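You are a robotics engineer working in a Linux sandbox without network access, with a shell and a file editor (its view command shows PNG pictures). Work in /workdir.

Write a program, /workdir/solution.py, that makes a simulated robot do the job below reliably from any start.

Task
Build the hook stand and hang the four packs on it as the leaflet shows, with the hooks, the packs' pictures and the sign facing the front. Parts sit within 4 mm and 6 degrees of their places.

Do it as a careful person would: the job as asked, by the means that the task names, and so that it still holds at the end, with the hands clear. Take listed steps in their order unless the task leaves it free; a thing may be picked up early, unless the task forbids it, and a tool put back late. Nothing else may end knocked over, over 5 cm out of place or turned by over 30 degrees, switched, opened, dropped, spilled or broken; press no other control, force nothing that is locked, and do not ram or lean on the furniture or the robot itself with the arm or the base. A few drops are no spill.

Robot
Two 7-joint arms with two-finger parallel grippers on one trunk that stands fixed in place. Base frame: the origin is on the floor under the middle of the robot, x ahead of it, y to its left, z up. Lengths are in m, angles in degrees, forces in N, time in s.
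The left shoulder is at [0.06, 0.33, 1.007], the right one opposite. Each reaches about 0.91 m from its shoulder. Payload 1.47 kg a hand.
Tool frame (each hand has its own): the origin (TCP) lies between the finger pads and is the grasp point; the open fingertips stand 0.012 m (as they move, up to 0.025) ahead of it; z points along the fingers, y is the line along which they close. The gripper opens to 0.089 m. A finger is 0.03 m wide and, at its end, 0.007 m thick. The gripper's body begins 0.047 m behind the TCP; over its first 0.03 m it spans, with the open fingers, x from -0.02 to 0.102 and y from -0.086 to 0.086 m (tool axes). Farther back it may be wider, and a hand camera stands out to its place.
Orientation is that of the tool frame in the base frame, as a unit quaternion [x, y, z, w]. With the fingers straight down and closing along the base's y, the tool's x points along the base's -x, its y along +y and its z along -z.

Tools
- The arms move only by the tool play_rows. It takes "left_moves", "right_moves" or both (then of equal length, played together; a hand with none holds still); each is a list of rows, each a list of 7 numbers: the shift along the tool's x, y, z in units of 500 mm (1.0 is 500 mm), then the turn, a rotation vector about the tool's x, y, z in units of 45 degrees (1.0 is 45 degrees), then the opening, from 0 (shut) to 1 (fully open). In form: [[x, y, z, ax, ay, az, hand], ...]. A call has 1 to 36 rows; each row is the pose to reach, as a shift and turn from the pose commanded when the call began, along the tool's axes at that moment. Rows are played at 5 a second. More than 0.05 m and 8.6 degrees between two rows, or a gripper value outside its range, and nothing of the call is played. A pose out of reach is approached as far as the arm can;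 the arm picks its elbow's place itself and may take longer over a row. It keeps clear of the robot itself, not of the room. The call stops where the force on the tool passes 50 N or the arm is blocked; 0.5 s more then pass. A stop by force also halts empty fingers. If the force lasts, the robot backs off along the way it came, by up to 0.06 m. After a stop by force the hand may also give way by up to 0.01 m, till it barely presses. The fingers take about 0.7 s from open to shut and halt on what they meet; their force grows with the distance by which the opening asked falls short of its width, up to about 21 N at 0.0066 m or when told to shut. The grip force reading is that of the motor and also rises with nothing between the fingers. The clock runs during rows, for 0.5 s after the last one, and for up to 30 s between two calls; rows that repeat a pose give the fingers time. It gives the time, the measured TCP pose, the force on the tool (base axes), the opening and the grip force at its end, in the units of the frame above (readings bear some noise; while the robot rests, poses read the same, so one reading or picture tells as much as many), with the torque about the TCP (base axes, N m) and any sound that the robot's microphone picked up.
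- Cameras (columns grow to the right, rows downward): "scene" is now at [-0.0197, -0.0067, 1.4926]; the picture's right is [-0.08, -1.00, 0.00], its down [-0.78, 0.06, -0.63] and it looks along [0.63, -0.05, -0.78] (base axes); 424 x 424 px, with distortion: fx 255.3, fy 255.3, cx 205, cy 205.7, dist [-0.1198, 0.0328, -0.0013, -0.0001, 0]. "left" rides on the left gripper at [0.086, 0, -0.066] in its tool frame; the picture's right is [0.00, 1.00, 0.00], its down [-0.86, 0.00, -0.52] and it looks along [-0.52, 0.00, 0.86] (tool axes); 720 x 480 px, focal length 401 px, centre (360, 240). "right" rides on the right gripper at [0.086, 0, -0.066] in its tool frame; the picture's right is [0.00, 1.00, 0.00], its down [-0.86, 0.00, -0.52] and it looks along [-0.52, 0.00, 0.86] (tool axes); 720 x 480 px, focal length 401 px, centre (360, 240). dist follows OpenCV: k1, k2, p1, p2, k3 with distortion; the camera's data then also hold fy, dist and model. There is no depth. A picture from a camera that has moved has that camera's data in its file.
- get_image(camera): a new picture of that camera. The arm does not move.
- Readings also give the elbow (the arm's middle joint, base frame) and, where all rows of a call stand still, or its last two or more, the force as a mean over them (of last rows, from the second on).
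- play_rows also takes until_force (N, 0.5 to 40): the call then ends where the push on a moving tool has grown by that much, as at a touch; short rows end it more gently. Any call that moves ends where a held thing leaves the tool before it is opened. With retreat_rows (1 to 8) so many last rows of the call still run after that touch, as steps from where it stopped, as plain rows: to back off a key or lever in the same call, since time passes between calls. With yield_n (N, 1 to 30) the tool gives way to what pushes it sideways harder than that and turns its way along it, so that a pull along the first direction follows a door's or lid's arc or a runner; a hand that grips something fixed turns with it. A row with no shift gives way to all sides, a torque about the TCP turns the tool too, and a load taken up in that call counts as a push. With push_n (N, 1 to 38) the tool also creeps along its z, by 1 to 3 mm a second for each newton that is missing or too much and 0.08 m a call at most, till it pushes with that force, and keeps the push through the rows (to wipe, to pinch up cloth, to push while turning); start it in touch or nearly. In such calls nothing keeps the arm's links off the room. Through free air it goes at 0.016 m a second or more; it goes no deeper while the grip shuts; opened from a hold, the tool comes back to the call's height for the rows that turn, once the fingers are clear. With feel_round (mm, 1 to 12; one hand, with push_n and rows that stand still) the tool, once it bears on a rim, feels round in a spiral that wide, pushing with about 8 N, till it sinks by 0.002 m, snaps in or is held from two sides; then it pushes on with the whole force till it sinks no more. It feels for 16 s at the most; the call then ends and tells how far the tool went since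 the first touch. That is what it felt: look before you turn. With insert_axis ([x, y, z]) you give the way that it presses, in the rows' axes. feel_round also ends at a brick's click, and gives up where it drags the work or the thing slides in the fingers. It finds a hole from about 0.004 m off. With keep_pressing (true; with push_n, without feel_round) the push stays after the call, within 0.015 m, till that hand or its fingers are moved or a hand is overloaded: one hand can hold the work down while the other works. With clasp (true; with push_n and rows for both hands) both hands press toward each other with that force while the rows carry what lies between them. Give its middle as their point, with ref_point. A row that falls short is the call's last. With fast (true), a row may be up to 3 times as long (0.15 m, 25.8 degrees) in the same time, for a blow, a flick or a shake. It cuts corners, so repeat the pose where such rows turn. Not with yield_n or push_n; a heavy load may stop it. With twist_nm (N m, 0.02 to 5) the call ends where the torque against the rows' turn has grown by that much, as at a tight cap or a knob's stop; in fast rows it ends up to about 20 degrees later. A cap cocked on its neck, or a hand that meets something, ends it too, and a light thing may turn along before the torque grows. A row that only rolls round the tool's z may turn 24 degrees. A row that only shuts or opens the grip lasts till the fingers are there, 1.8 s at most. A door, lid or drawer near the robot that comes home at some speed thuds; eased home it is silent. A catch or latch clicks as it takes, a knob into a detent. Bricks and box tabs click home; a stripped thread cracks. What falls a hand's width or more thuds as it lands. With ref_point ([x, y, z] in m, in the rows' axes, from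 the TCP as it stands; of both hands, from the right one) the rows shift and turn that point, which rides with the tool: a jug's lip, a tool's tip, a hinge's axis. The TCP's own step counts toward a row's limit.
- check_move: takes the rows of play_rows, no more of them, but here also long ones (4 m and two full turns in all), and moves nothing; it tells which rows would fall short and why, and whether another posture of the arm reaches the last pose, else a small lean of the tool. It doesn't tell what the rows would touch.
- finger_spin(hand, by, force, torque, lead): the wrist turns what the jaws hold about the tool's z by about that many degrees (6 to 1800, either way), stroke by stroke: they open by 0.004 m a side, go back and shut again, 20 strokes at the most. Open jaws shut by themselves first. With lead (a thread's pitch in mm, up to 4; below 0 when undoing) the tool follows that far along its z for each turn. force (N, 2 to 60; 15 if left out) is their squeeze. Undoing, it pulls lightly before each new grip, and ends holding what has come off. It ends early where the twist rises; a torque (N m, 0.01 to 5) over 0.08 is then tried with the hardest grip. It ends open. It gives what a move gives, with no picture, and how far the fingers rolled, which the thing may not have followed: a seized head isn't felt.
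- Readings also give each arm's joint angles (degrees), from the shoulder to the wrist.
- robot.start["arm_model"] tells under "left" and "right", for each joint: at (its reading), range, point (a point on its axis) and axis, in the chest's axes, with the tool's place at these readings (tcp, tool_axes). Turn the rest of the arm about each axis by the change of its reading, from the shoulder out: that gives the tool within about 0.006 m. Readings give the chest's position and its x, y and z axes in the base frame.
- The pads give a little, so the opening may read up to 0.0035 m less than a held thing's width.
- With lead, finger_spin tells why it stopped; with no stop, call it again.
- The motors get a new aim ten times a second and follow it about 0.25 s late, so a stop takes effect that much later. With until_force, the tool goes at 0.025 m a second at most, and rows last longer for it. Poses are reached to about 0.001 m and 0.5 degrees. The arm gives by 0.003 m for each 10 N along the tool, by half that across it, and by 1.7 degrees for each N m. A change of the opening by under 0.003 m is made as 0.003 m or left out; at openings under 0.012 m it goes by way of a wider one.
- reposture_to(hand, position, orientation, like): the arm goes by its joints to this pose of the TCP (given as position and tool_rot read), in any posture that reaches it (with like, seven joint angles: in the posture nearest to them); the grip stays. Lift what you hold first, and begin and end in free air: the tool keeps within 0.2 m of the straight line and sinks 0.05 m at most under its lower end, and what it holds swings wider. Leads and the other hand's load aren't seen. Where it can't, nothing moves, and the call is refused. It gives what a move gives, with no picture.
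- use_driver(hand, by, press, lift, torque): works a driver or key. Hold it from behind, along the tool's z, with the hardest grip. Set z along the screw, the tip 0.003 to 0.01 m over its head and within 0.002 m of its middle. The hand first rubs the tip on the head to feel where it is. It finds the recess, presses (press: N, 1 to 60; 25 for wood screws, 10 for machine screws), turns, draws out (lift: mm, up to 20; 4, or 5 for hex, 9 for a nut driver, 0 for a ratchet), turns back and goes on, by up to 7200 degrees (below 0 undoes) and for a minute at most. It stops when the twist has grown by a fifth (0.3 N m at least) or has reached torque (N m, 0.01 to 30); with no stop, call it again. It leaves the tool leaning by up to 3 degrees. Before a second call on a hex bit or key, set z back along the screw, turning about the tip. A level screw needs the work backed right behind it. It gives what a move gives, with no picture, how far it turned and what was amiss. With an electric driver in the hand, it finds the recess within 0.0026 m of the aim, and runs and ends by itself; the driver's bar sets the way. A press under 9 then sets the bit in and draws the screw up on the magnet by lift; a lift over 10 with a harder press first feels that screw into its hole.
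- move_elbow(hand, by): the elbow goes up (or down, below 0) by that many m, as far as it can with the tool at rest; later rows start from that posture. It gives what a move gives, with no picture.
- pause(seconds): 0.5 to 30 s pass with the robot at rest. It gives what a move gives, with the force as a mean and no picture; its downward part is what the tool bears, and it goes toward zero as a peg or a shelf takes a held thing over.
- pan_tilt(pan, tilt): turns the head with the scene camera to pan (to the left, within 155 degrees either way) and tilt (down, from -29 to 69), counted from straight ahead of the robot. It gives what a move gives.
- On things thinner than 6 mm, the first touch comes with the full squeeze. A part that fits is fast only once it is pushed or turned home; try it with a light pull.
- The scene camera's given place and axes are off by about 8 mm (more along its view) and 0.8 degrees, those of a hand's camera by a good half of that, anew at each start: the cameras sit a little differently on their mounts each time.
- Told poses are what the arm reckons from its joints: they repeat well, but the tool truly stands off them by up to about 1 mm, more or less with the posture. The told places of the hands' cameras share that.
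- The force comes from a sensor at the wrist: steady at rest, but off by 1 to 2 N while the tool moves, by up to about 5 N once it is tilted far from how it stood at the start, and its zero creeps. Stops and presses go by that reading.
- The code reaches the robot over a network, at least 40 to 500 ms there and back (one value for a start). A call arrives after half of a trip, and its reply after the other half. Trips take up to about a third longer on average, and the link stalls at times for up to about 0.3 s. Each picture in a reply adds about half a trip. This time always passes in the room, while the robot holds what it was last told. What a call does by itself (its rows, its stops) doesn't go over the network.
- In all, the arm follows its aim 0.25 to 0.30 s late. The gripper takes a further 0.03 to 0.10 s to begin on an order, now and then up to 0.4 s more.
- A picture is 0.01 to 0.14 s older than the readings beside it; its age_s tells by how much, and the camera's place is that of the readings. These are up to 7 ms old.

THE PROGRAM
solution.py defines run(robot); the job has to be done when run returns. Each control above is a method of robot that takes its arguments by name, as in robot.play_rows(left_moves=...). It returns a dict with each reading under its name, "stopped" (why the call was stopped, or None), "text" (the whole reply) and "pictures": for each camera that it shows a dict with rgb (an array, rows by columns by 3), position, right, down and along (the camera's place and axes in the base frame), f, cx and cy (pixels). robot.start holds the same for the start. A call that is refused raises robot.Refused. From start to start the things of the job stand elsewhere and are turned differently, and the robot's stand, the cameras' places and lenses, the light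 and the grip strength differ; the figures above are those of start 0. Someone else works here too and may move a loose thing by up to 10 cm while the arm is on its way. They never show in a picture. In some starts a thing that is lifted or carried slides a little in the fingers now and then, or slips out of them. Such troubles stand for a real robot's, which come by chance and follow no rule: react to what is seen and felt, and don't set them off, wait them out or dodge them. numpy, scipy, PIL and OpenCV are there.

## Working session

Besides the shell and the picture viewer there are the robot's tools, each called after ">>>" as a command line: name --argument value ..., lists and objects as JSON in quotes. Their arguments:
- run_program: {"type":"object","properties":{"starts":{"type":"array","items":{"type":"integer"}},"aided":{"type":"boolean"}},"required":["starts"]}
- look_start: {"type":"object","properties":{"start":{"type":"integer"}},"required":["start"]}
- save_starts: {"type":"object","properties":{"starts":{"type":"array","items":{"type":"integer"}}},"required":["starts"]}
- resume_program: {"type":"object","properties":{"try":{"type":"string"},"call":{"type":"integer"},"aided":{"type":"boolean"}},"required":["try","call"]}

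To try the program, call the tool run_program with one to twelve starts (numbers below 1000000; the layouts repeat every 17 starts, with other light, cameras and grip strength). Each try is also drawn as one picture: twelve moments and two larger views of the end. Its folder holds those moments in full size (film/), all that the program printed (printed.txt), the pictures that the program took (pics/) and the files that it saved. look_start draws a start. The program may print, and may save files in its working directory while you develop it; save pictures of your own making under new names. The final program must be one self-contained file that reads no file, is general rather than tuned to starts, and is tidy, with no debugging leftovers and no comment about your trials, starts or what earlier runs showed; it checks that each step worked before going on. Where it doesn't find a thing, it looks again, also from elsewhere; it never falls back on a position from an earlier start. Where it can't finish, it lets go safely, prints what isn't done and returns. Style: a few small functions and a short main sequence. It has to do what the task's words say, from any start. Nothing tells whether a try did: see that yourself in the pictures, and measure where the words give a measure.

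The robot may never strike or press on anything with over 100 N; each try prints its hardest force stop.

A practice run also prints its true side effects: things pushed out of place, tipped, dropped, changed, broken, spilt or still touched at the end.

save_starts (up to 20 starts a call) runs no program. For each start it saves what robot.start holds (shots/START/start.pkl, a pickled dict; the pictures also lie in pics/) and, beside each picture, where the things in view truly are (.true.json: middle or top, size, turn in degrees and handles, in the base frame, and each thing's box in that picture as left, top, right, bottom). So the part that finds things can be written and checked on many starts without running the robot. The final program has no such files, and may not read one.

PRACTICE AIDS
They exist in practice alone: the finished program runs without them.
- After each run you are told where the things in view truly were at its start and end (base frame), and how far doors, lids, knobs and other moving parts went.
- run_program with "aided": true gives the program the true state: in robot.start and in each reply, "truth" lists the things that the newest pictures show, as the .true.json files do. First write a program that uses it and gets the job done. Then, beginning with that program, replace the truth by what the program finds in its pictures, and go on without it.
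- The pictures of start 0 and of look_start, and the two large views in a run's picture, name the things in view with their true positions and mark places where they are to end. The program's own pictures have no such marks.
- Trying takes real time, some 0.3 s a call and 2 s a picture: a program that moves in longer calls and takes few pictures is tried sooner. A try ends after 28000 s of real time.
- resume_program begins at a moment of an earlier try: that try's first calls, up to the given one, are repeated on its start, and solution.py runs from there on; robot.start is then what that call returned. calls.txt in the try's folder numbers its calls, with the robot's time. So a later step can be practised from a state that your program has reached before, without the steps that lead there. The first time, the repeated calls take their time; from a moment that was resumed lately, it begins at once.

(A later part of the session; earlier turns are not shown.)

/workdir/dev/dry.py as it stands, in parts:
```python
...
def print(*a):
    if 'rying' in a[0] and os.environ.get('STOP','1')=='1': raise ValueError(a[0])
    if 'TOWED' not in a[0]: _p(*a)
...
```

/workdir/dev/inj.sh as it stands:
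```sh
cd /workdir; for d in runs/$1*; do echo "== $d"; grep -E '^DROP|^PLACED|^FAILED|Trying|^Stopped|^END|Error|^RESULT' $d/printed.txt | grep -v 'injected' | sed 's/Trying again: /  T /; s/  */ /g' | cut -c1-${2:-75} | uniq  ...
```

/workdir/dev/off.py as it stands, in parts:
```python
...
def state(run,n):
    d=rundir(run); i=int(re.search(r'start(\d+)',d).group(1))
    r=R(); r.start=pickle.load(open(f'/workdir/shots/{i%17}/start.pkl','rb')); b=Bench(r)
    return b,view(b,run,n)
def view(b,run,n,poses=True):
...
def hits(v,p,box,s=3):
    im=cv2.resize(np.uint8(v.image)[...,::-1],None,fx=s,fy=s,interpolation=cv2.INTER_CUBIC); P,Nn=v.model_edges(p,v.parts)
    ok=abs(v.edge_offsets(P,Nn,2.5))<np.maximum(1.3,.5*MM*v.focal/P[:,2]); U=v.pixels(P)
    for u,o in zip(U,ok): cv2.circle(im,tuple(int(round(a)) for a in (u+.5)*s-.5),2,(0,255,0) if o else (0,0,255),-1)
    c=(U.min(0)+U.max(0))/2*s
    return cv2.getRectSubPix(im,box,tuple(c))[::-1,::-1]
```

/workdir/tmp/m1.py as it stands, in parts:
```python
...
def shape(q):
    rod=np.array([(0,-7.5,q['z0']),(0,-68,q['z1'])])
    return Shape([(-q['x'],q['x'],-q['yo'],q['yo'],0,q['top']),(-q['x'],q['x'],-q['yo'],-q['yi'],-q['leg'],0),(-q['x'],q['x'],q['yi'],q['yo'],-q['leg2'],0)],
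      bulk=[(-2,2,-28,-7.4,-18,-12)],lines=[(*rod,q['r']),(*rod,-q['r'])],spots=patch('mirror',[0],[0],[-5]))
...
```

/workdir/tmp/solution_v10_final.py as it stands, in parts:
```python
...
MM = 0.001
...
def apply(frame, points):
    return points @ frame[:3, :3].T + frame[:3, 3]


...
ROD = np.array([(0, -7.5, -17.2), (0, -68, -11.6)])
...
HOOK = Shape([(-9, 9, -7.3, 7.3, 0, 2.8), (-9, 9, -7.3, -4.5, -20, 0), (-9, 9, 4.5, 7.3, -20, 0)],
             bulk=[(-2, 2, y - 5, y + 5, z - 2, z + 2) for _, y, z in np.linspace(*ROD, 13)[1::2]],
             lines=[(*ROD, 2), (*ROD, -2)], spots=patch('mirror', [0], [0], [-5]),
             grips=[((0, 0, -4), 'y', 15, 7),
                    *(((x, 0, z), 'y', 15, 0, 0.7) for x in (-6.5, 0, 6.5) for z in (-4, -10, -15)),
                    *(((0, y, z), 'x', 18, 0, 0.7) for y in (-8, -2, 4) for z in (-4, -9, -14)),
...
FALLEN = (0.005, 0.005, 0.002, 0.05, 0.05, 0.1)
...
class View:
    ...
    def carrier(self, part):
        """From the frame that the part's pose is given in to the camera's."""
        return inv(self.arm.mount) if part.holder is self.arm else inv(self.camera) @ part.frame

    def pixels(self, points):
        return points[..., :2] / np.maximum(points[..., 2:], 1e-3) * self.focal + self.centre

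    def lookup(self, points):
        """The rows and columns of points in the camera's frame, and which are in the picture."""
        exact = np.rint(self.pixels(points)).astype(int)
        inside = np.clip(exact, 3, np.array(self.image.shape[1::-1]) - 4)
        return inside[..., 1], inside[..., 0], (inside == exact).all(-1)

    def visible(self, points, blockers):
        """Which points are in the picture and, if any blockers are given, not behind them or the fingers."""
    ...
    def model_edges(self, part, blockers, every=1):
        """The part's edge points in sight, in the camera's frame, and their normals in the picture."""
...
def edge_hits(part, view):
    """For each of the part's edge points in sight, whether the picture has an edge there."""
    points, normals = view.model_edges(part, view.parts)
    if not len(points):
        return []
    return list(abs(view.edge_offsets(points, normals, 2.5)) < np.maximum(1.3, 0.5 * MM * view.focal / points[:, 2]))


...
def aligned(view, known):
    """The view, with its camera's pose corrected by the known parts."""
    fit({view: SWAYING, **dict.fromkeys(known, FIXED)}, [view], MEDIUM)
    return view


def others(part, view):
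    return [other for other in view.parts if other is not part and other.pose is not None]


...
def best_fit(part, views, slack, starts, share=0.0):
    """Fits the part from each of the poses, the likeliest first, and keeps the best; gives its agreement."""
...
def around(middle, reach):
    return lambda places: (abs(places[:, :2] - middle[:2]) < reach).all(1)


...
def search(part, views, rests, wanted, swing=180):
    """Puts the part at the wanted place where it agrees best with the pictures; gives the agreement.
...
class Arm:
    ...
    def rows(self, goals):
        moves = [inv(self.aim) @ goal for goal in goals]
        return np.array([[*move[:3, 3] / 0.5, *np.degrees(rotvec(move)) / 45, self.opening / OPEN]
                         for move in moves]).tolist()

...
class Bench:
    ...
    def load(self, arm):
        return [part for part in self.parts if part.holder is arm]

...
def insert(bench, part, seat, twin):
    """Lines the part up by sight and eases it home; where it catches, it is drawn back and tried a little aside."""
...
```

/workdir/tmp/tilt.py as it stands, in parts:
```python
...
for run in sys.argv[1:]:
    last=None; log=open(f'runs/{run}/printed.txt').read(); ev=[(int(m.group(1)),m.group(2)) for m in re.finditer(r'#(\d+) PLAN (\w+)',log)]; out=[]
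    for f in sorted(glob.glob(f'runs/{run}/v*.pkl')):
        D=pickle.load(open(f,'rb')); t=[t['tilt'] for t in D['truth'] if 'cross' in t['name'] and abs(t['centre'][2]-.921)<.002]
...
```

```bash
cd /workdir && sh dev/inj.sh 031 90; ls runs/031_start2 | grep -v '^v[0-9]\|^ov[0-9]'; ls runs/031_start2/film | head -20
```

```text
== runs/031_start1
DROP cross bar 0.79 [ 497.9 677.8 1000.6]
PLACED post 2
DROP post 1 0.89 [730. 114.2 918.6]
11  T no grasp takes the post 1 toward its place.
FAILED post 1 the post 1 could not be put in its place
Stopped: the post 1 could not be put in its place. Not done: post 1, cross bar, hook 1, ho
RESULT BAD post -1,-1,0/0/0 post -45,153,-101/1/90 bar -501,177,-168/54/0 hook -118,102,-1
END calls 327 real 774 cpu 219
== runs/031_start11
PLACED post 2
DROP post 1 0.85 [ 621.3 -124.6 916.4]
PLACED post 1
DROP cross bar 0.49 [522.8 13.2 938.8]
T no grasp takes the cross bar toward its place.
PLACED cross bar
DROP hook 1 0.12 [561.8 199.4 895.7]
PLACED hook 1
DROP hook 2 0.80 [ 563.7 8. 1053. ]
7  T no grasp takes the hook 2 toward its place.
T the hook 2 is not where it was.
T no grasp takes the hook 2 toward its place.
T the hook 2 is not where it was.
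T no grasp takes the hook 2 toward its place.
FAILED hook 2 the hook 2 could not be put in its place
DROP hook 3 0.53 [ 597.1 102.1 1005. ]
T the fingers did not get hold of the hook 3.
10  T the hook 3 is not where it was.
FAILED hook 3 the hook 3 could not be put in its place
DROP hook 4 0.97 [ 556.6 -145.2 991.8]
if time.time() - T0 > LIMIT[0]: raise TimeoutError
TimeoutError
RESULT BAD post 0,0,0/0/0 post 0,0,0/1/0 bar 0,0,0/0/0 hook 1,0,0/0/3 hook -65,0,0/0/3 hoo
END calls 1657 real 3001 cpu 894
== runs/031_start13
DROP sign 0.01 [ 453. -153.7 824.1]
DROP cross bar 0.22 [ 555.1 -164.3 901.5]
11  T no grasp takes the cross bar toward its place.
T the cross bar could not be put in its place.
3  T no grasp takes the cross bar toward its place.
PLACED post 2
DROP post 1 0.74 [620.4 -96.4 927.3]
PLACED post 1
PLACED cross bar
DROP hook 1 0.75 [ 465.6 11.6 1086.9]
PLACED hook 1
DROP hook 2 0.08 [606. 193.2 883.2]
T the left arm does not get there: it found no way there; nothing moved.
2  T the hook 2 is not where it was.
T no grasp takes the hook 2 toward its place.
2  T the hook 2 is not where it was.
T the left arm does not get there: it found no way there; nothing moved.
if time.time() - T0 > LIMIT[0]: raise TimeoutError
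TimeoutError
RESULT BAD post 0,0,0/0/0 post 0,0,0/0/0 bar 0,0,0/0/0 hook 1,0,0/0/1 hook -65,0,0/0/1 hoo
END calls 1753 real 3002 cpu 794
== runs/031_start2
DROP cross bar 0.79 [ 579.4 -431.8 890. ]
PLACED post 2
DROP post 1 0.89 [618.7 -78.8 920.9]
PLACED post 1
PLACED cross bar
DROP hook 2 0.31 [662. 249. 956.]
PLACED hook 2
DROP hook 3 0.95 [ 568.8 -22.8 1000.7]
T the hook 3 has slipped out of the fingers.
T the left arm was stopped (left hand): the held thing left the tool; the commanded pose 
4  T the hook 3 is not where it was.
T the fingers did not get hold of the hook 3.
2  T the hook 3 is not where it was.
FAILED hook 3 the hook 3 could not be put in its place
DROP hook 1 0.48 [651.4 182.6 990.4]
T no grasp takes the hook 1 toward its place.
T the hook 1 is not where it was.
if time.time() - T0 > LIMIT[0]: raise TimeoutError
TimeoutError
RESULT BAD post 1,0,0/0/0 post 0,0,0/0/0 bar 1,-1,0/0/0 hook 1,0,46/0/1 hook 1,-1,0/0/3 ho
END calls 1877 real 3001 cpu 798
== runs/031_start6
DROP sign 0.85 [ 473.7 -552.5 905.6]
DROP cross bar 0.49 [ 571.3 -376.1 900.6]
Stopped: the cross bar is not to be seen. Not done: post 1, post 2, cross bar, hook 1, hoo
RESULT BAD post 441,105,4/36/0 post 171,105,4/36/0 bar -301,-64,-168/-19/144 hook 322,205,
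END calls 170 real 321 cpu 78
== runs/031_start9
DROP post 1 0.24 [524.8 284.6 946.1]
PLACED post 1
PLACED post 2
DROP cross bar 0.25 [666.8 51.2 946.1]
PLACED cross bar
DROP hook 4 0.20 [512.4 371. 880.7]
11  T the hook 4 is not where it was.
FAILED hook 4 the hook 4 could not be put in its place
DROP hook 3 0.70 [ 537.6 123.4 1020.1]
if time.time() - T0 > LIMIT[0]: raise TimeoutError
TimeoutError
RESULT BAD post -1,0,0/0/0 post -1,0,0/0/0 bar -1,0,0/0/0 hook 360,-135,-172/59/7 hook 294
END calls 1571 real 3002 cpu 765
calls.txt
film
film.png
pics
printed.txt
solution.py
00_0s.png
01_108s.png
02_172s.png
03_336s.png
04_654s.png
05_906s.png
06_1245s.png
07_1538s.png
08_2102s.png
09_2866s.png
10_3178s.png
11_3453s.png
```

```bash
cd /workdir && cat > tmp/sg.py <<'E'
import pickle,glob,sys,numpy as np
np.set_printoptions(precision=3,suppress=True)
last=None
for f in sorted(glob.glob('runs/031_start2/v*.pkl'),key=lambda f:int(f.split('/v')[-1][:-4])):
    D=pickle.load(open(f,'rb'))
    for t in D['truth']:
        if t['name']=='offer sign':
            c=np.array(t['centre'])
            if last is None or np.linalg.norm(c-last)>.003: print(f,D['side'],c,t['tilt'],t['yaw'], 'prev seen', prev if last is not None else None)
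            last=c; prev=f
print(prev)
E
timeout 300 python3 tmp/sg.py
```

```text
runs/031_start2/v004.pkl left [0.446 0.047 0.769] 0 80.0 prev seen None
runs/031_start2/v1783.pkl left [0.332 0.297 0.796] 5 0.0 prev seen runs/031_start2/v1774.pkl
runs/031_start2/v1788.pkl left [0.275 0.297 0.029] 180 -180.0 prev seen runs/031_start2/v1783.pkl
runs/031_start2/v1877.pkl
```

```bash
cd /workdir && grep -v '^ *$' runs/031_start2/printed.txt | grep -n '' | grep -E '(#|v)17[5-9][0-9]' | sed 's/  */ /g' | cut -c1-200; python3 dev/ov.py 031_start2 1774 1783 2>&1 | tail -2; cat dev/ov.py
```

```text
659: v1750 best hook 1 2 0.50 [469.5 152. 751.5] err [-170.5 -235. -28.5] yaw 57.0 tilt 4.8/3 cpu 751
661: v1753 best hook 1 1 0.62 [553.6 21.5 783.7] err [ -41.4 -22.5 -136.3] yaw 91.5 tilt 90.0/3 cpu 755
662: v1762 best hook 1 2 0.21 [554.2 22.6 784.1] err [-245.8 -185.4 38.1] yaw 140.7 tilt 89.1/90 cpu 756
663: v1757 best hook 1 2 0.26 [533.4 34.9 755.1] err [-266.6 -173.1 9.1] yaw 127.1 tilt 5.4/90 cpu 757
664: v1753 best hook 1 1 0.63 [487.5 175.9 781.4] err [-152.5 -211.1 1.4] yaw 61.0 tilt 87.5/3 cpu 760
665: v1770 best hook 1 2 0.28 [487.8 176.6 779.8] err [-152.2 -210.4 -0.2] yaw 56.3 tilt 86.6/3 cpu 761
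666: v1767 best hook 1 2 0.45 [482.3 147.9 781.1] err [-157.7 -239.1 1.1] yaw 73.9 tilt 5.9/3 cpu 762
667: #1770 located, moved [-1. -1.7 0.2][-1. 0.2 1.6] err [-170.5 -235. -28.5] yaw 57.0 tilt 4.8/3
668:#1770 PLAN hook 1 left w 18 at [ 0. -3.7 15.6] tilt -5 cam [-0. 1. -0.2] cost 0.7 cpu 770
669: v1774 fit hook 1 moved [ 0.5 0.6 -0.1][0. 0. 0.] agree 0.51 err [-170. -234.5 -28.5] yaw 57.0 tilt 4.8/3 
670: #1776 play_rows left {'until_force': 5} f [-0.8 -0.1 1.3] w 31.7 T [ 4. -10. -1.] 
671: #1778 play_rows left {'until_force': 10} f [-0.7 -0.2 0.3] w 19.1 T [ 12. -10. -2.] 
672: v1783 best hook 1 1 0.35 [440.2 297.1 787.7] err [-199.8 -89.9 7.7] yaw -24.1 tilt 6.7/3 cpu 770
673: v1783 best hook 1 1 0.59 [440. 297.2 789.1] err [-200. -89.8 9.1] yaw -24.0 tilt 13.6/3 cpu 771
674: v1783 best hook 1 1 0.61 [437.3 297.1 794.8] err [-202.7 -89.9 14.8] yaw -24.0 tilt 4.3/3 cpu 771
675: v1783 track hook 1 moved [-0.2 -0.8 4. ][7.4 0. 0.1] agree 0.59 err [-200. -89.8 9.1] yaw -24.0 tilt 13.6/3 
676: #1784 play_rows left {'until_force': 4} f [-0.5 0. 1.2] w 19.1 T [ 1. -23. -3.] stopped in row 16 (left hand): the force on the tool changed by as much as was asked; the 
677:#1788 LOCATE hook 1
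678: v1796 best hook 1 2 0.00 [444. 297. 749.4] err [-196. -90. -30.6] yaw -24.0 tilt 6.0/3 cpu 771
679: v1793 best hook 1 2 0.27 [378. 274.1 746.6] err [-262. -112.9 -33.4] yaw -113.9 tilt 7.1/3 cpu 772
680: v1799 best hook 1 1 0.68 [372.5 447.4 777.5] err [-267.5 60.4 -2.5] yaw -115.2 tilt 90.3/3 cpu 775
683: v1799 best hook 1 1 0.66 [793. 209.3 750.4] err [-7. 1.3 4.4] yaw 10.8 tilt 90.4/90 cpu 780
import cv2,sys,glob,numpy as np,os
# usage: run n[:cx,cy] ...   (crop centre in 720x480 upright coords -> 2x crop)
if os.path.exists('/workdir/tmp/a.png'): os.remove('/workdir/tmp/a.png')
d=glob.glob(f'/workdir/runs/{sys.argv[1]}*')[0]; T=[]
for a in sys.argv[2:]:
    n,*c=a.split(':'); im=cv2.imread(f'{d}/ov{int(n):03d}.jpg')
    if c: x,y=[int(v)*2 for v in c[0].split(',')]; im=cv2.copyMakeBorder(im,200,200,300,300,0)[y:y+400,x:x+600]
    else: im=cv2.resize(im,(600,400),interpolation=cv2.INTER_AREA)
    im=im.copy(); cv2.putText(im,n,(5,390),0,.6,(0,0,255),2); T.append(im)
w=min(len(T),2 if len(T)<=4 else 3)
while len(T)%w: T.append(T[0]*0)
cv2.imwrite('/workdir/tmp/a.png',np.vstack([np.hstack(T[i:i+w]) for i in range(0,len(T),w)]))
```

View /workdir/tmp/a.png

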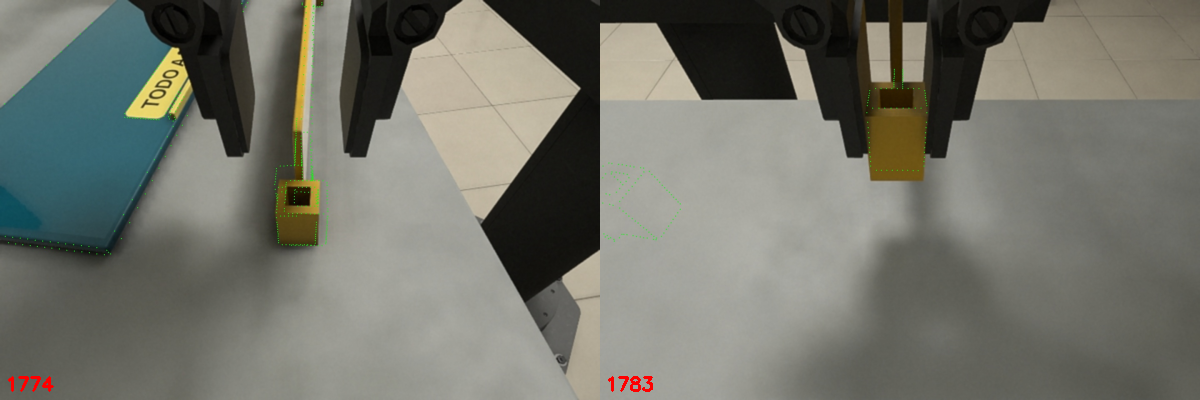

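```bash
cd /workdir && sh dev/mk.sh && cp solution.py tmp/devsol_v10.py && cp tmp/solution_v10_final.py solution.py && cat dev/mk.sh && cat > tmp/k1.py <<'E'
import pickle,glob,sys,numpy as np,cv2
np.set_printoptions(precision=3,suppress=True)
T=[];rows=[]
for d in sorted(glob.glob('runs/031_start*')):
    seen={}
    for f in sorted(glob.glob(d+'/v*.pkl'),key=lambda f:int(f.split('/v')[-1][:-4])):
        D=pickle.load(open(f,'rb')); n=int(f.split('/v')[-1][:-4]); P=D['picture']
        if any(h and 'hook' in nm for nm,_,h,_ in D['parts']): continue
        for t in D['truth']:
            if t['name']=='display hook':
                c=np.array(t['centre'])
                if (abs(c[2]-.780)<.003 or abs(c[2]-.9195)<.003) and t['tilt']<8: continue
                k=tuple(np.round(c,2)); r=c-P['position']; z=r@P['along']; u=(r@P['right']/z*P['f']+P['cx'], r@P['down']/z*P['f']+P['cy'])
                seen.setdefault(k,[]).append((z,n,u,t['tilt'],t['yaw'],tuple(c)))
    for k,L in seen.items():
        L2=[l for l in L if 40<l[2][0]<680 and 40<l[2][1]<440] or L
        z,n,u,tilt,yaw,c=min(L2); print(d[5:],np.array(c),tilt,yaw,'views',len(L),L[0][1],L[-1][1],'best',n,'%.2f'%z)
        rows.append((d[5:],c,tilt,yaw,[(l[1],l[0]) for l in L]))
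        im=pickle.load(open(f'{d}/v{n:03d}.pkl','rb'))['picture']['rgb'][...,::-1]; s=int(0.14/z*401)
        im=cv2.resize(cv2.getRectSubPix(np.ascontiguousarray(im),(s,s),u),(240,240),interpolation=cv2.INTER_CUBIC)[::-1,::-1].copy(); cv2.putText(im,f'{d[14:]} v{n}',(3,14),0,.5,(0,0,255),1); T.append(im)
while len(T)%6: T.append(T[0]*0)
cv2.imwrite('tmp/a.png',np.vstack([np.hstack(T[i:i+6]) for i in range(0,len(T),6)])); pickle.dump(rows,open('tmp/k1.pkl','wb'))
E
timeout 500 python3 tmp/k1.py
```

```text
cd /workdir && cat src/[1-9]*.py dev/wrap.py > solution.py && python3 -c "import solution"
031_start11 [0.555 0.168 0.753] 90 -33.0 views 8 274 303 best 303 0.17
031_start11 [0.42  0.225 0.749] 7 24.0 views 4 317 329 best 329 0.17
031_start11 [0.694 0.003 0.747] 167 -87.0 views 309 372 1656 best 780 0.21
031_start11 [0.861 0.143 0.746] 90 -110.0 views 133 1075 1656 best 1208 0.29
031_start11 [ 0.43  -0.126  0.746] 90 -23.0 views 4 1642 1656 best 1647 0.33
031_start13 [0.436 0.222 0.746] 90 166.0 views 15 588 645 best 645 0.17
031_start13 [0.423 0.204 0.749] 7 -5.0 views 4 658 670 best 670 0.17
031_start13 [0.472 0.033 0.006] 90 166.0 views 280 711 1752 best 1513 0.86
031_start2 [0.64  0.267 0.754] 90 58.0 views 6 278 303 best 303 0.17
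031_start2 [0.471 0.322 0.746] 90 -173.0 views 4 317 329 best 329 0.17
031_start2 [0.44  0.324 0.749] 7 -103.0 views 4 342 354 best 354 0.17
031_start2 [ 0.451 -0.047  0.746] 90 75.0 views 8 397 429 best 429 0.17
031_start2 [0.469 0.311 0.751] 1 72.0 views 4 443 458 best 443 0.16
031_start2 [0.464 0.301 0.746] 90 -14.0 views 5 468 483 best 483 0.17
031_start2 [0.45  0.298 0.752] 0 57.0 views 4 496 508 best 508 0.17
031_start2 [0.283 0.092 0.006] 90 113.0 views 342 520 1868 best 740 0.83
031_start2 [0.8   0.208 0.746] 90 -157.0 views 40 1644 1842 best 1815 0.17
031_start2 [0.5   0.327 0.749] 7 -143.0 views 4 1856 1868 best 1868 0.17
031_start9 [0.555 0.355 0.78 ] 90 -110.0 views 348 257 1569 best 879 0.14
031_start9 [0.678 0.174 0.749] 90 -8.0 views 10 1513 1544 best 1544 0.17
031_start9 [0.673 0.247 0.749] 7 148.0 views 4 1557 1569 best 1569 0.17
```

View /workdir/tmp/a.png

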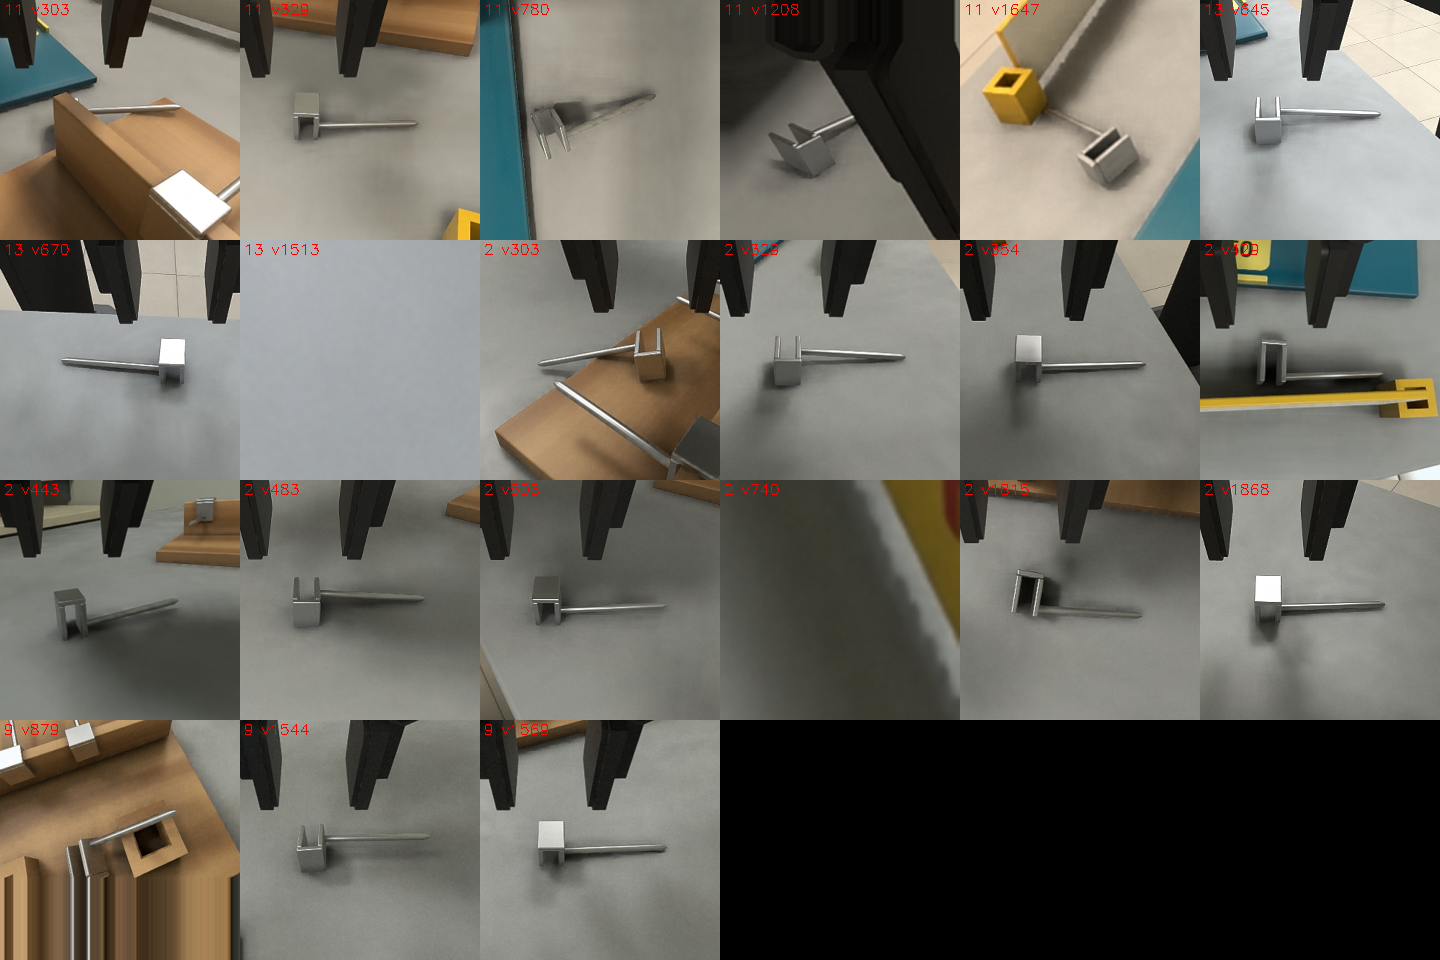

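```bash
cd /workdir && ls runs | cut -c1-3 | uniq -c | tr '\n' ' '; echo; cat > tmp/k2.py <<'E'
import re,glob,sys,numpy as np,collections
S=collections.defaultdict(list)
for f in sorted(glob.glob('runs/*/printed.txt')):
    if int(f[5:8])<int(sys.argv[1]): continue
    on=False
    for l in open(f):
        if 'LOCATE' in l: on=True
        if 'located' in l: on=False
        m=re.search(r'v(\d+) best (.*?) ([12]) (\d\.\d\d) \[(.*?)\] err \[(.*?)\]',l)
        if m and on:
            e=np.linalg.norm(np.array(m[6].split(),float)); k=[w for w in m[2].split() if not w.isdigit()][-1]
            S[k,m[3],'true' if e<5 else 'near' if e<25 else 'false'].append(float(m[4]))
edges=[0,.35,.45,.5,.55,.6,.65,.7,.75,.8,.9,1.01]
print(' '*22,' '.join('%4.2f'%e for e in edges[:-1]))
for k in sorted(S): print('%-22s'%' '.join(k),' '.join('%4d'%n for n in np.histogram(S[k],edges)[0]))
E
python3 tmp/k2.py 18
```

```text
      1 003       1 004       1 005       1 006       9 007       1 008       1 009       1 010       1 011       1 012       1 013       2 014       1 015      10 016       1 017       1 018       1 019       4 020       4 021       6 022       2 023       6 024      12 025      12 026      12 027       1 028       4 029      12 030       6 031 
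                       0.00 0.35 0.45 0.50 0.55 0.60 0.65 0.70 0.75 0.80 0.90
bar 1 false              20    1    0    0    0    0    0    0    0    0    0
bar 1 true                0    0    1    0    0    0    0    0    1    6    0
bar 2 false              14    0    0    0    0    0    0    0    0    0    0
bar 2 near                1    0    0    0    0    0    0    0    0    0    0
bar 2 true                2    0    0    0    0    0    2    2   23   16    0
base 1 false             80    1    0    0    0    0    0    0    0    0    0
base 1 near               5    0    0    0    0    0    0    0    0    0    0
base 1 true               0    0    1    1    2    0    1    0    0   11    2
base 2 false             17    0    0    0    0    0    0    0    0    0    0
base 2 near              17   15    0    2    0    0    0    0    0    0    0
base 2 true               1    5    0   14    4    4   14   30   68  219   48
board 2 true              0    0    0    0    0    0    0    0    0    1    2
hook 1 false             30    8   13   28   47   95  119  124   87   76    2
hook 1 near               0    1    3    4    2    1    8    4   12   39   25
hook 1 true               0    0    0    0    0    0    1    2    4   25   15
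hook 2 false            601  294  128   66   32    6    7    3    6    2    0
hook 2 near              45   30   22   18    8    3    1    1    0    0    0
hook 2 true               0    1    0    1    1    3    0    3    3   21    5
pack 1 false             97    2   15   13   19   18    0    0    0    0    0
pack 1 true               0    0    0    0    0    0    0    0    1    2    2
pack 2 false             54    0    0    0    0    0    0    0    0    0    0
pack 2 near               7    0    0    0    0    0    0    0    0    0    0
pack 2 true               0    0    0    0    1    0    0    0    0    4    1
post 1 false              0    1    0    0    0    5    7    2    4    1    0
post 1 near               0    0    0    0    0    0    1    2    0    5    0
post 1 true               0    0    0    0    0    0    0    0    0    2    0
post 2 false             21   11    6    2    2    1    0    0    0    0    0
post 2 near               5    1    0    0    0    0    0    0    0    0    0
post 2 true               0    0    0    2    4    2    1   18   12    5    1
sign 1 true               0    0    0    0    0    0    0    0    0    0    1
sign 2 false              1    0    0    0    0    0    0    0    0    0    0
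sign 2 near               1    0    0    0    0    0    0    0    0    0    0
sign 2 true               1    0    0    0    0    0    0    0    0    3    0
```

```bash
cd /workdir && for r in $(ls runs | cut -c1-3 | uniq); do n=$(cat runs/${r}*/printed.txt 2>/dev/null | grep -c '^DROP'); [ $n -gt 0 ] && echo "$r drops $n: $(cat runs/${r}*/printed.txt | grep '^DROP' | awk '{print ($3=="pack"||$3=="bar")?$3:$2}' | sort | uniq -c | tr -s ' \n' ' ')"; done; echo natural; grep -h -o 'the [a-z 0-9]* has slipped out\|the held thing left the tool' runs/*/printed.txt | sed 's/[0-9]//; s/red \|green \|yellow \|purple //' | sort | uniq -c; cat dev/dryfall.sh; wc -l dev/dryfall.py dev/dry.py; cat dev/dryfall.py
```

```text
023 drops 10:  2 bar 5 hook 1 pack 2 post 
031 drops 24:  6 bar 11 hook 5 post 2 sign 
natural
      4 the cross bar has slipped out
     39 the held thing left the tool
      1 the hook  has slipped out
      1 the sign has slipped out
cd /workdir; K=$1; N=$2; shift 2; echo "$@" | tr ' ' '\n' | OMP_NUM_THREADS=1 xargs -P2 -I{} sh -c "python3 dev/dryfall.py {} $K $N > tmp/df{} 2>&1"
for i in "$@"; do cat tmp/df$i; done | sort -s -k2,4
  28 dev/dryfall.py
  68 dev/dry.py
  96 total
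exec(open('/workdir/dev/dry.py').read().split("if __name__")[0])
i=int(sys.argv[1]); KINDS=sys.argv[2].split(','); REP=int(sys.argv[3]); rng=np.random.default_rng(i); _place=place; DONE=set()
def save(b): return [(p.pose,p.holder,p.support) for p in b.parts],[(a.joints,a.tool,a.aim,a.width,a.opening) for a in b.arms]
def load(b,S):
    for p,s in zip(b.parts,S[0]): p.pose,p.holder,p.support=s
    for a,s in zip(b.arms,S[1]): a.joints,a.tool,a.aim,a.width,a.opening=s
def locate(b,p):
    if p.shape is HOOK and not p.support:
        W=p.pose; r=max(p.shape.rests[:1] if W[2,2]>.55 else p.shape.rests[1:3] if abs(W[2,0])>.6 else p.shape.rests,key=lambda r:r[2,:3]@W[2,:3]); M=W@inv(r)
        T=turn('z',np.degrees(np.arctan2(M[1,0]-M[0,1],M[0,0]+M[1,1])))@r; p.pose=shift(*(p.middle-apply(T,p.shape.middle))[:2])@T; LOG.append('>%d'%[k for k,q in enumerate(p.shape.rests) if q is r][0])
def place(b,p,seat):
    kind=[k for k in('post','bar','hook','pack','sign') if k in p.name][0]
    if kind in KINDS and kind not in DONE and (kind in('bar','sign') or rng.random()<.5 or sum(kind in q.name for q in b.todo)==1):
        DONE.add(kind); S=save(b); a0,a1=p.middle,apply(seat.at(0),p.shape.middle)
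        for r,rest in list(enumerate(p.shape.rests))*REP:
            for _ in range(999):
                xy=(a0+(a1-a0)*rng.random()+rng.normal(0,.05,3))[:2]; yaw=rng.integers(360); T=turn('z',yaw)@rest; T=shift(*(xy-apply(T,p.shape.middle)[:2]))@T
                for q in(b.base,b.board):
                    if box_distance(q.shape.boxes[:1],apply(inv(q.pose),np.array([[*xy,TABLE+.001]])))[0]<0: T=shift(z=q.shape.boxes[0,2,1]+.0002)@T
                sk=apply(T,p.shape.skin)
                if b.on_table(sk,0).all() and all(box_distance(q.shape.boxes,apply(inv(q.world),sk)).min()>0 for q in b.parts if q is not p): break
            p.settle(T); LOG.clear(); t=time.time()
            try: _place(b,p,seat); res='ok'
            except Exception as e: res='FAIL '+str(e)[14:50]; pickle.dump(dict(parts=[(p.name,p.pose,p.holder and p.holder.side,p.support and p.support.name,p.grasp and tuple(p.grasp)) for p in b.parts],arms=[(a.joints,a.tool,a.width,a.opening) for a in b.arms]),open(f'/workdir/tmp/state{i}{kind}{r}.pkl','wb'))
            _p(i,kind,'rest',r,np.int32(xy*1000),yaw,''.join(LOG).replace('.','').replace('sss','').replace(p.name.split()[0][:4]+':',''),res,'%.0fs'%(time.time()-t),flush=True); load(b,S)
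        if DONE==set(KINDS): sys.exit()
    _place(b,p,seat)
r=R(); r.start=pickle.load(open(f'/workdir/shots/{i}/start.pkl','rb')); TR=truth(i); run(r)
```

```bash
cd /workdir && nproc && sh dev/mk.sh && cat > tmp/k3.py <<'E'
import sys; sys.path.insert(0,'dev')
from off import *
S.print=lambda *a,**k:None
out=[]
for run in sys.argv[2:]:
    L=[re.search(r'v(\d+) best ((?:hook|post) \d) 2 (\d\.\d\d) \[(.*?)\]',l) for l in open(f'runs/{run}/printed.txt')]
    L=[(int(m[1]),m[2],float(m[3]),np.array(m[4].split(),float)/1000) for m in L if m]
    N=sorted(int(f.split('/v')[-1][:-4]) for f in glob.glob(f'runs/{run}/v*.pkl')); done=[]
    for k,(n,name,sc,mid) in enumerate(L):
        if k and L[k-1][0]>n: continue
        nxt=L[k+1] if k+1<len(L) and L[k+1][0]<n else None
        if nxt and nxt[2]>sc: sc,mid2=nxt[2],nxt[3]
        else: mid2=mid
        if sc<.47 or mid2[2]>.86 or sum(norm(mid2-d)<.01 for d in done)>=2: continue
        done.append(mid2); n1=N[N.index(n)-1]
        b,v1=state(run+'/',n1); v2=view(b,run+'/',n); p=[q for q in b.parts if q.name==name][0]
        if p.holder: continue
        V=[aligned(v,[o for o in others(p,v) if not o.holder]) for v in (v1,v2)]
        f=[(best_fit(p,V,FALLEN,[p.pose],.5),p.pose)]
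        if f[0][0]<.8: f.append((search(p,V[::-1],p.shape.rests,around(mid,.03+p.shape.size/2)),p.pose))
        s,p.pose=max(f,key=itemgetter(0))
        T=[t for m in (n1,n) for t in pickle.load(open(f'runs/{run}/v{m:03d}.pkl','rb'))['truth'] if name[:4] in t['name']]
        e=min([norm(p.middle-t['centre']) for t in T]+[1])
        out.append(dict(run=run,n=(n1,n),name=name,pose=p.pose,score=s,err=e,mounts=[v.mount for v in V]))
pickle.dump(out,open(sys.argv[1],'wb')); print(len(out))
E
export OMP_NUM_THREADS=1; (timeout 550 python3 tmp/k3.py tmp/k3a.pkl 031_start11 031_start9 031_start1 & timeout 550 python3 tmp/k3.py tmp/k3b.pkl 031_start13 031_start2; wait)
```

```text
2
42
44
```

```bash
cd /workdir && cat > tmp/k4.py <<'E'
import sys; sys.path.insert(0,'dev')
from off import *
R=pickle.load(open('tmp/k3a.pkl','rb'))+pickle.load(open('tmp/k3b.pkl','rb')); T=[]
def fresh(p,v):
    P,N=v.model_edges(p,v.parts)
    if not len(P): return np.zeros(0,bool),np.zeros(0,bool)
    H=np.array(edge_hits(p,v)); old=np.zeros(v.image.shape[:2],np.uint8); E=[]
    O=[v.model_edges(o,[q for q in v.parts if q is not p]) for o in others(p,v)]; Q,M=np.vstack([o[0] for o in O]),np.vstack([o[1] for o in O])
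    if not len(Q): return H,H&False
    d=v.pixels(P)[:,None]-v.pixels(Q)[None]
    ex=((abs((d*M).sum(2))<2.5)&(norm(d,axis=2)<.006*v.focal/Q[:,2])&(abs(N@M.T)>.9)).any(1)
    return H,ex
for r in sorted(R,key=lambda r:(r['name'][:4],r['err']>.015,-r['score'])):
    if r['score']<.47 and r['err']>.015: continue
    b,v1=state(r['run']+'/',r['n'][0]); v2=view(b,r['run']+'/',r['n'][1]); p=[q for q in b.parts if q.name==r['name']][0]; p.pose=r['pose']; V=[v1,v2]
    for v,m in zip(V,r['mounts']): v.mount=m
    F=[fresh(p,v) for v in V]; H=np.concatenate([f[0] for f in F]); X=np.concatenate([f[1] for f in F]); n=len(p.shape.edges)
    sat=[]
    if p.shape is HOOK:
        for v in V:
            pts=apply(v.carrier(p)@p.pose,np.vstack([np.linspace(*ROD,8)[1:-1]*MM,[(0,0,-.005)]])); ok=v.visible(pts,others(p,v)); rr,cc,_=v.lookup(pts[ok])
            sat+=list(cv2.cvtColor(v.image/v.arm.grey,cv2.COLOR_RGB2HSV)[rr,cc,1])
    print(r['run'][9:],r['n'][1],r['name'],'TRUE ' if r['err']<.015 else 'false','%.2f'%r['score'],'each',[('%.2f/%.2f'%(f[0].mean() if len(f[0]) else 0,len(f[0])/n)) for f in F],'fresh %.2f'%((H&~X).sum()/max((~X).sum(),.5*n)),'pale %.2f'%np.mean(np.array(sat or [0])<.25),np.int32(p.middle*1000))
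    if r['err']>.015 and r['score']>.52 and len(T)<24:
        for v in V: T.append(cv2.resize(hits(v,p,(600,600)),(240,240),interpolation=cv2.INTER_AREA) if len(v.model_edges(p,v.parts)[0]) else np.zeros((240,240,3),np.uint8))
while len(T)%6: T.append(T[0]*0)
cv2.imwrite('tmp/a.png',np.vstack([np.hstack(T[i:i+6]) for i in range(0,len(T),6)]))
E
OMP_NUM_THREADS=1 timeout 550 python3 tmp/k4.py | tr -d "'"
```

```text
2 350 hook 2 TRUE  0.91 each [0.94/0.68, 0.88/0.63] fresh 0.91 pale 1.00 [439 323 748]
9 1565 hook 3 TRUE  0.90 each [0.94/0.45, 0.88/0.58] fresh 0.90 pale 1.00 [672 246 749]
2 1864 hook 1 TRUE  0.90 each [0.89/0.66, 0.90/0.64] fresh 0.90 pale 1.00 [500 327 749]
2 479 hook 3 TRUE  0.89 each [0.92/0.81, 0.86/0.80] fresh 0.89 pale 0.93 [463 300 745]
9 1540 hook 3 TRUE  0.88 each [0.87/0.80, 0.90/0.79] fresh 0.88 pale 1.00 [678 173 749]
2 1837 hook 1 TRUE  0.86 each [0.82/0.58, 0.91/0.66] fresh 0.86 pale 1.00 [800 206 745]
2 325 hook 2 TRUE  0.85 each [0.86/0.81, 0.83/0.78] fresh 0.85 pale 1.00 [471 321 746]
2 424 hook 3 TRUE  0.83 each [0.84/0.67, 0.83/0.27] fresh 0.83 pale 1.00 [451 -47 745]
13 666 hook 1 TRUE  0.83 each [0.84/0.68, 0.81/0.66] fresh 0.83 pale 1.00 [424 204 751]
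2 454 hook 3 TRUE  0.81 each [0.75/0.66, 0.87/0.68] fresh 0.81 pale 1.00 [468 311 750]
13 641 hook 1 TRUE  0.81 each [0.79/0.72, 0.83/0.81] fresh 0.81 pale 1.00 [435 222 746]
11 325 hook 1 TRUE  0.80 each [0.75/0.68, 0.84/0.66] fresh 0.80 pale 1.00 [420 224 750]
2 504 hook 3 TRUE  0.76 each [0.72/0.68, 0.82/0.50] fresh 0.76 pale 1.00 [450 298 750]
11 298 hook 1 TRUE  0.70 each [0.70/0.69, 0.69/0.68] fresh 0.70 pale 0.64 [553 169 752]
2 297 hook 2 TRUE  0.62 each [0.53/0.73, 0.72/0.63] fresh 0.62 pale 0.86 [640 267 757]
9 1181 hook 4 TRUE  0.54 each [0.49/0.68, 0.61/0.45] fresh 0.54 pale 0.50 [551 358 789]
9 1278 hook 4 TRUE  0.52 each [0.52/0.66, 0.52/0.59] fresh 0.49 pale 0.36 [552 356 789]
2 1733 hook 1 false 0.70 each [0.54/0.55, 0.90/0.43] fresh 0.61 pale 0.67 [470 153 751]
13 909 hook 2 false 0.61 each [0.64/0.50, 0.58/0.61] fresh 0.50 pale 0.93 [700 143 776]
11 1200 hook 3 false 0.58 each [0.72/0.43, 0.49/0.68] fresh 0.05 pale 0.00 [515 -19 762]
2 874 hook 3 false 0.58 each [0.57/0.56, 0.59/0.29] fresh 0.38 pale 0.88 [466 134 757]
2 865 hook 3 false 0.58 each [0.64/0.50, 0.53/0.63] fresh 0.54 pale 0.71 [487 182 775]
2 842 hook 3 false 0.56 each [0.62/0.54, 0.51/0.57] fresh 0.57 pale 0.71 [487 182 775]
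9 1100 hook 4 false 0.55 each [0.48/0.55, 0.68/0.30] fresh 0.46 pale 0.00 [456 -73 792]
2 644 hook 3 false 0.55 each [0.48/0.60, 0.64/0.48] fresh 0.55 pale 1.00 [367 443 716]
9 287 hook 4 false 0.55 each [0.57/0.66, 0.53/0.58] fresh 0.53 pale 0.14 [538 316 799]
9 461 hook 4 false 0.54 each [0.73/0.41, 0.42/0.64] fresh 0.07 pale 0.00 [595 -33 761]
2 957 hook 3 false 0.54 each [0.56/0.55, 0.50/0.29] fresh 0.35 pale 0.88 [466 135 756]
11 1612 hook 3 false 0.53 each [0.54/0.40, 0.53/0.68] fresh 0.37 pale 0.50 [ 580 -202  761]
9 974 hook 4 false 0.53 each [0.64/0.47, 0.45/0.66] fresh 0.11 pale 0.00 [595 -30 761]
13 1370 hook 2 false 0.52 each [0.47/0.57, 0.58/0.55] fresh 0.43 pale 0.17 [592 315 758]
13 1485 hook 2 false 0.52 each [0.44/0.63, 0.65/0.40] fresh 0.42 pale 0.50 [ 574 -191  755]
9 882 hook 4 false 0.52 each [0.49/0.27, 0.56/0.37] fresh 0.47 pale 0.09 [554 345 803]
9 506 hook 4 false 0.52 each [0.75/0.23, 0.42/0.53] fresh 0.53 pale 0.07 [535 315 795]
2 531 hook 3 false 0.52 each [0.67/0.66, 0.37/0.68] fresh 0.52 pale 1.00 [371 276 752]
13 1564 hook 2 false 0.52 each [0.63/0.59, 0.42/0.69] fresh 0.41 pale 0.29 [ 576 -193  765]
13 1743 hook 2 false 0.52 each [0.61/0.53, 0.42/0.54] fresh 0.52 pale 1.00 [371 417 711]
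13 1300 hook 2 false 0.51 each [0.54/0.66, 0.48/0.65] fresh 0.46 pale 0.86 [ 631 -370  818]
11 1496 hook 3 false 0.51 each [0.55/0.50, 0.48/0.66] fresh 0.51 pale 1.00 [334 170 756]
9 302 hook 4 false 0.51 each [0.54/0.56, 0.48/0.61] fresh 0.35 pale 0.00 [507 405 755]
11 847 hook 2 false 0.51 each [0.58/0.44, 0.45/0.63] fresh 0.42 pale 0.07 [703 220 772]
2 1380 hook 3 false 0.50 each [0.48/0.52, 0.53/0.37] fresh 0.46 pale 0.00 [449  58 792]
2 1750 hook 1 false 0.50 each [0.58/0.16, 0.47/0.45] fresh 0.23 pale 1.00 [469 151 751]
9 807 hook 4 false 0.50 each [0.44/0.64, 0.56/0.55] fresh 0.50 pale 0.44 [546 360 759]
11 1422 hook 3 false 0.50 each [0.46/0.70, 0.60/0.27] fresh 0.40 pale 0.92 [ 618 -175  750]
9 528 hook 4 false 0.50 each [0.49/0.72, 0.50/0.66] fresh 0.50 pale 0.29 [548 333 794]
11 643 hook 2 false 0.50 each [0.69/0.39, 0.34/0.49] fresh 0.02 pale 0.00 [515 -18 760]
9 781 hook 4 false 0.49 each [0.61/0.56, 0.15/0.19] fresh 0.38 pale 0.45 [384 -76 779]
13 1430 hook 2 false 0.49 each [0.52/0.66, 0.47/0.65] fresh 0.48 pale 0.93 [ 630 -370  817]
9 500 hook 4 false 0.49 each [0.52/0.66, 0.45/0.50] fresh 0.31 pale 0.00 [500 418 782]
13 1476 hook 2 false 0.49 each [0.52/0.65, 0.46/0.51] fresh 0.33 pale 0.08 [561  49 785]
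11 406 hook 2 false 0.49 each [0.47/0.59, 0.52/0.49] fresh 0.38 pale 0.57 [ 624 -173  758]
9 381 hook 4 false 0.49 each [0.59/0.43, 0.40/0.51] fresh 0.45 pale 0.00 [578 362 772]
9 773 hook 4 false 0.49 each [0.41/0.35, 0.55/0.41] fresh 0.47 pale 0.00 [579 364 762]
2 1805 hook 1 false 0.49 each [0.63/0.41, 0.40/0.73] fresh 0.49 pale 1.00 [368 391 778]
2 752 hook 3 false 0.48 each [0.58/0.53, 0.35/0.39] fresh 0.30 pale 0.50 [ 548 -136  765]
13 1313 hook 2 false 0.48 each [0.40/0.67, 0.57/0.66] fresh 0.36 pale 0.50 [ 571 -230  795]
9 1380 hook 4 false 0.48 each [0.46/0.80, 0.50/0.72] fresh 0.38 pale 0.57 [ 570 -165  762]
9 1227 hook 4 false 0.48 each [0.51/0.67, 0.45/0.62] fresh 0.46 pale 0.43 [553 368 790]
9 565 hook 4 false 0.48 each [0.48/0.72, 0.48/0.66] fresh 0.48 pale 0.36 [548 334 794]
9 851 hook 4 false 0.48 each [0.58/0.62, 0.38/0.67] fresh 0.40 pale 0.36 [595 -86 760]
9 652 hook 4 false 0.48 each [0.44/0.57, 0.51/0.66] fresh 0.41 pale 0.00 [519 407 772]
2 785 hook 3 false 0.47 each [0.51/0.61, 0.44/0.72] fresh 0.47 pale 1.00 [ 371 -416  771]
2 1224 hook 3 false 0.47 each [0.60/0.67, 0.35/0.72] fresh 0.47 pale 1.00 [367 435 778]
2 1006 hook 3 false 0.47 each [0.53/0.53, 0.23/0.12] fresh 0.47 pale 1.00 [ 799 -218  784]
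11 98 post 1 TRUE  0.93 each [0.96/0.72, 0.88/0.39] fresh 0.93 pale 1.00 [ 619 -123  848]
9 76 post 1 TRUE  0.87 each [0.82/0.57, 0.92/0.50] fresh 0.87 pale 1.00 [656 308 753]
2 178 post 1 TRUE  0.86 each [0.78/0.47, 0.94/0.56] fresh 0.85 pale 1.00 [617 -79 848]
13 489 post 1 TRUE  0.81 each [0.79/0.47, 0.82/0.70] fresh 0.81 pale 1.00 [622 -94 840]
1 182 post 1 TRUE  0.72 each [0.63/0.56, 0.82/0.50] fresh 0.72 pale 1.00 [821 185 746]
1 166 post 1 TRUE  0.63 each [0.58/0.46, 0.68/0.50] fresh 0.63 pale 1.00 [821 186 747]
```

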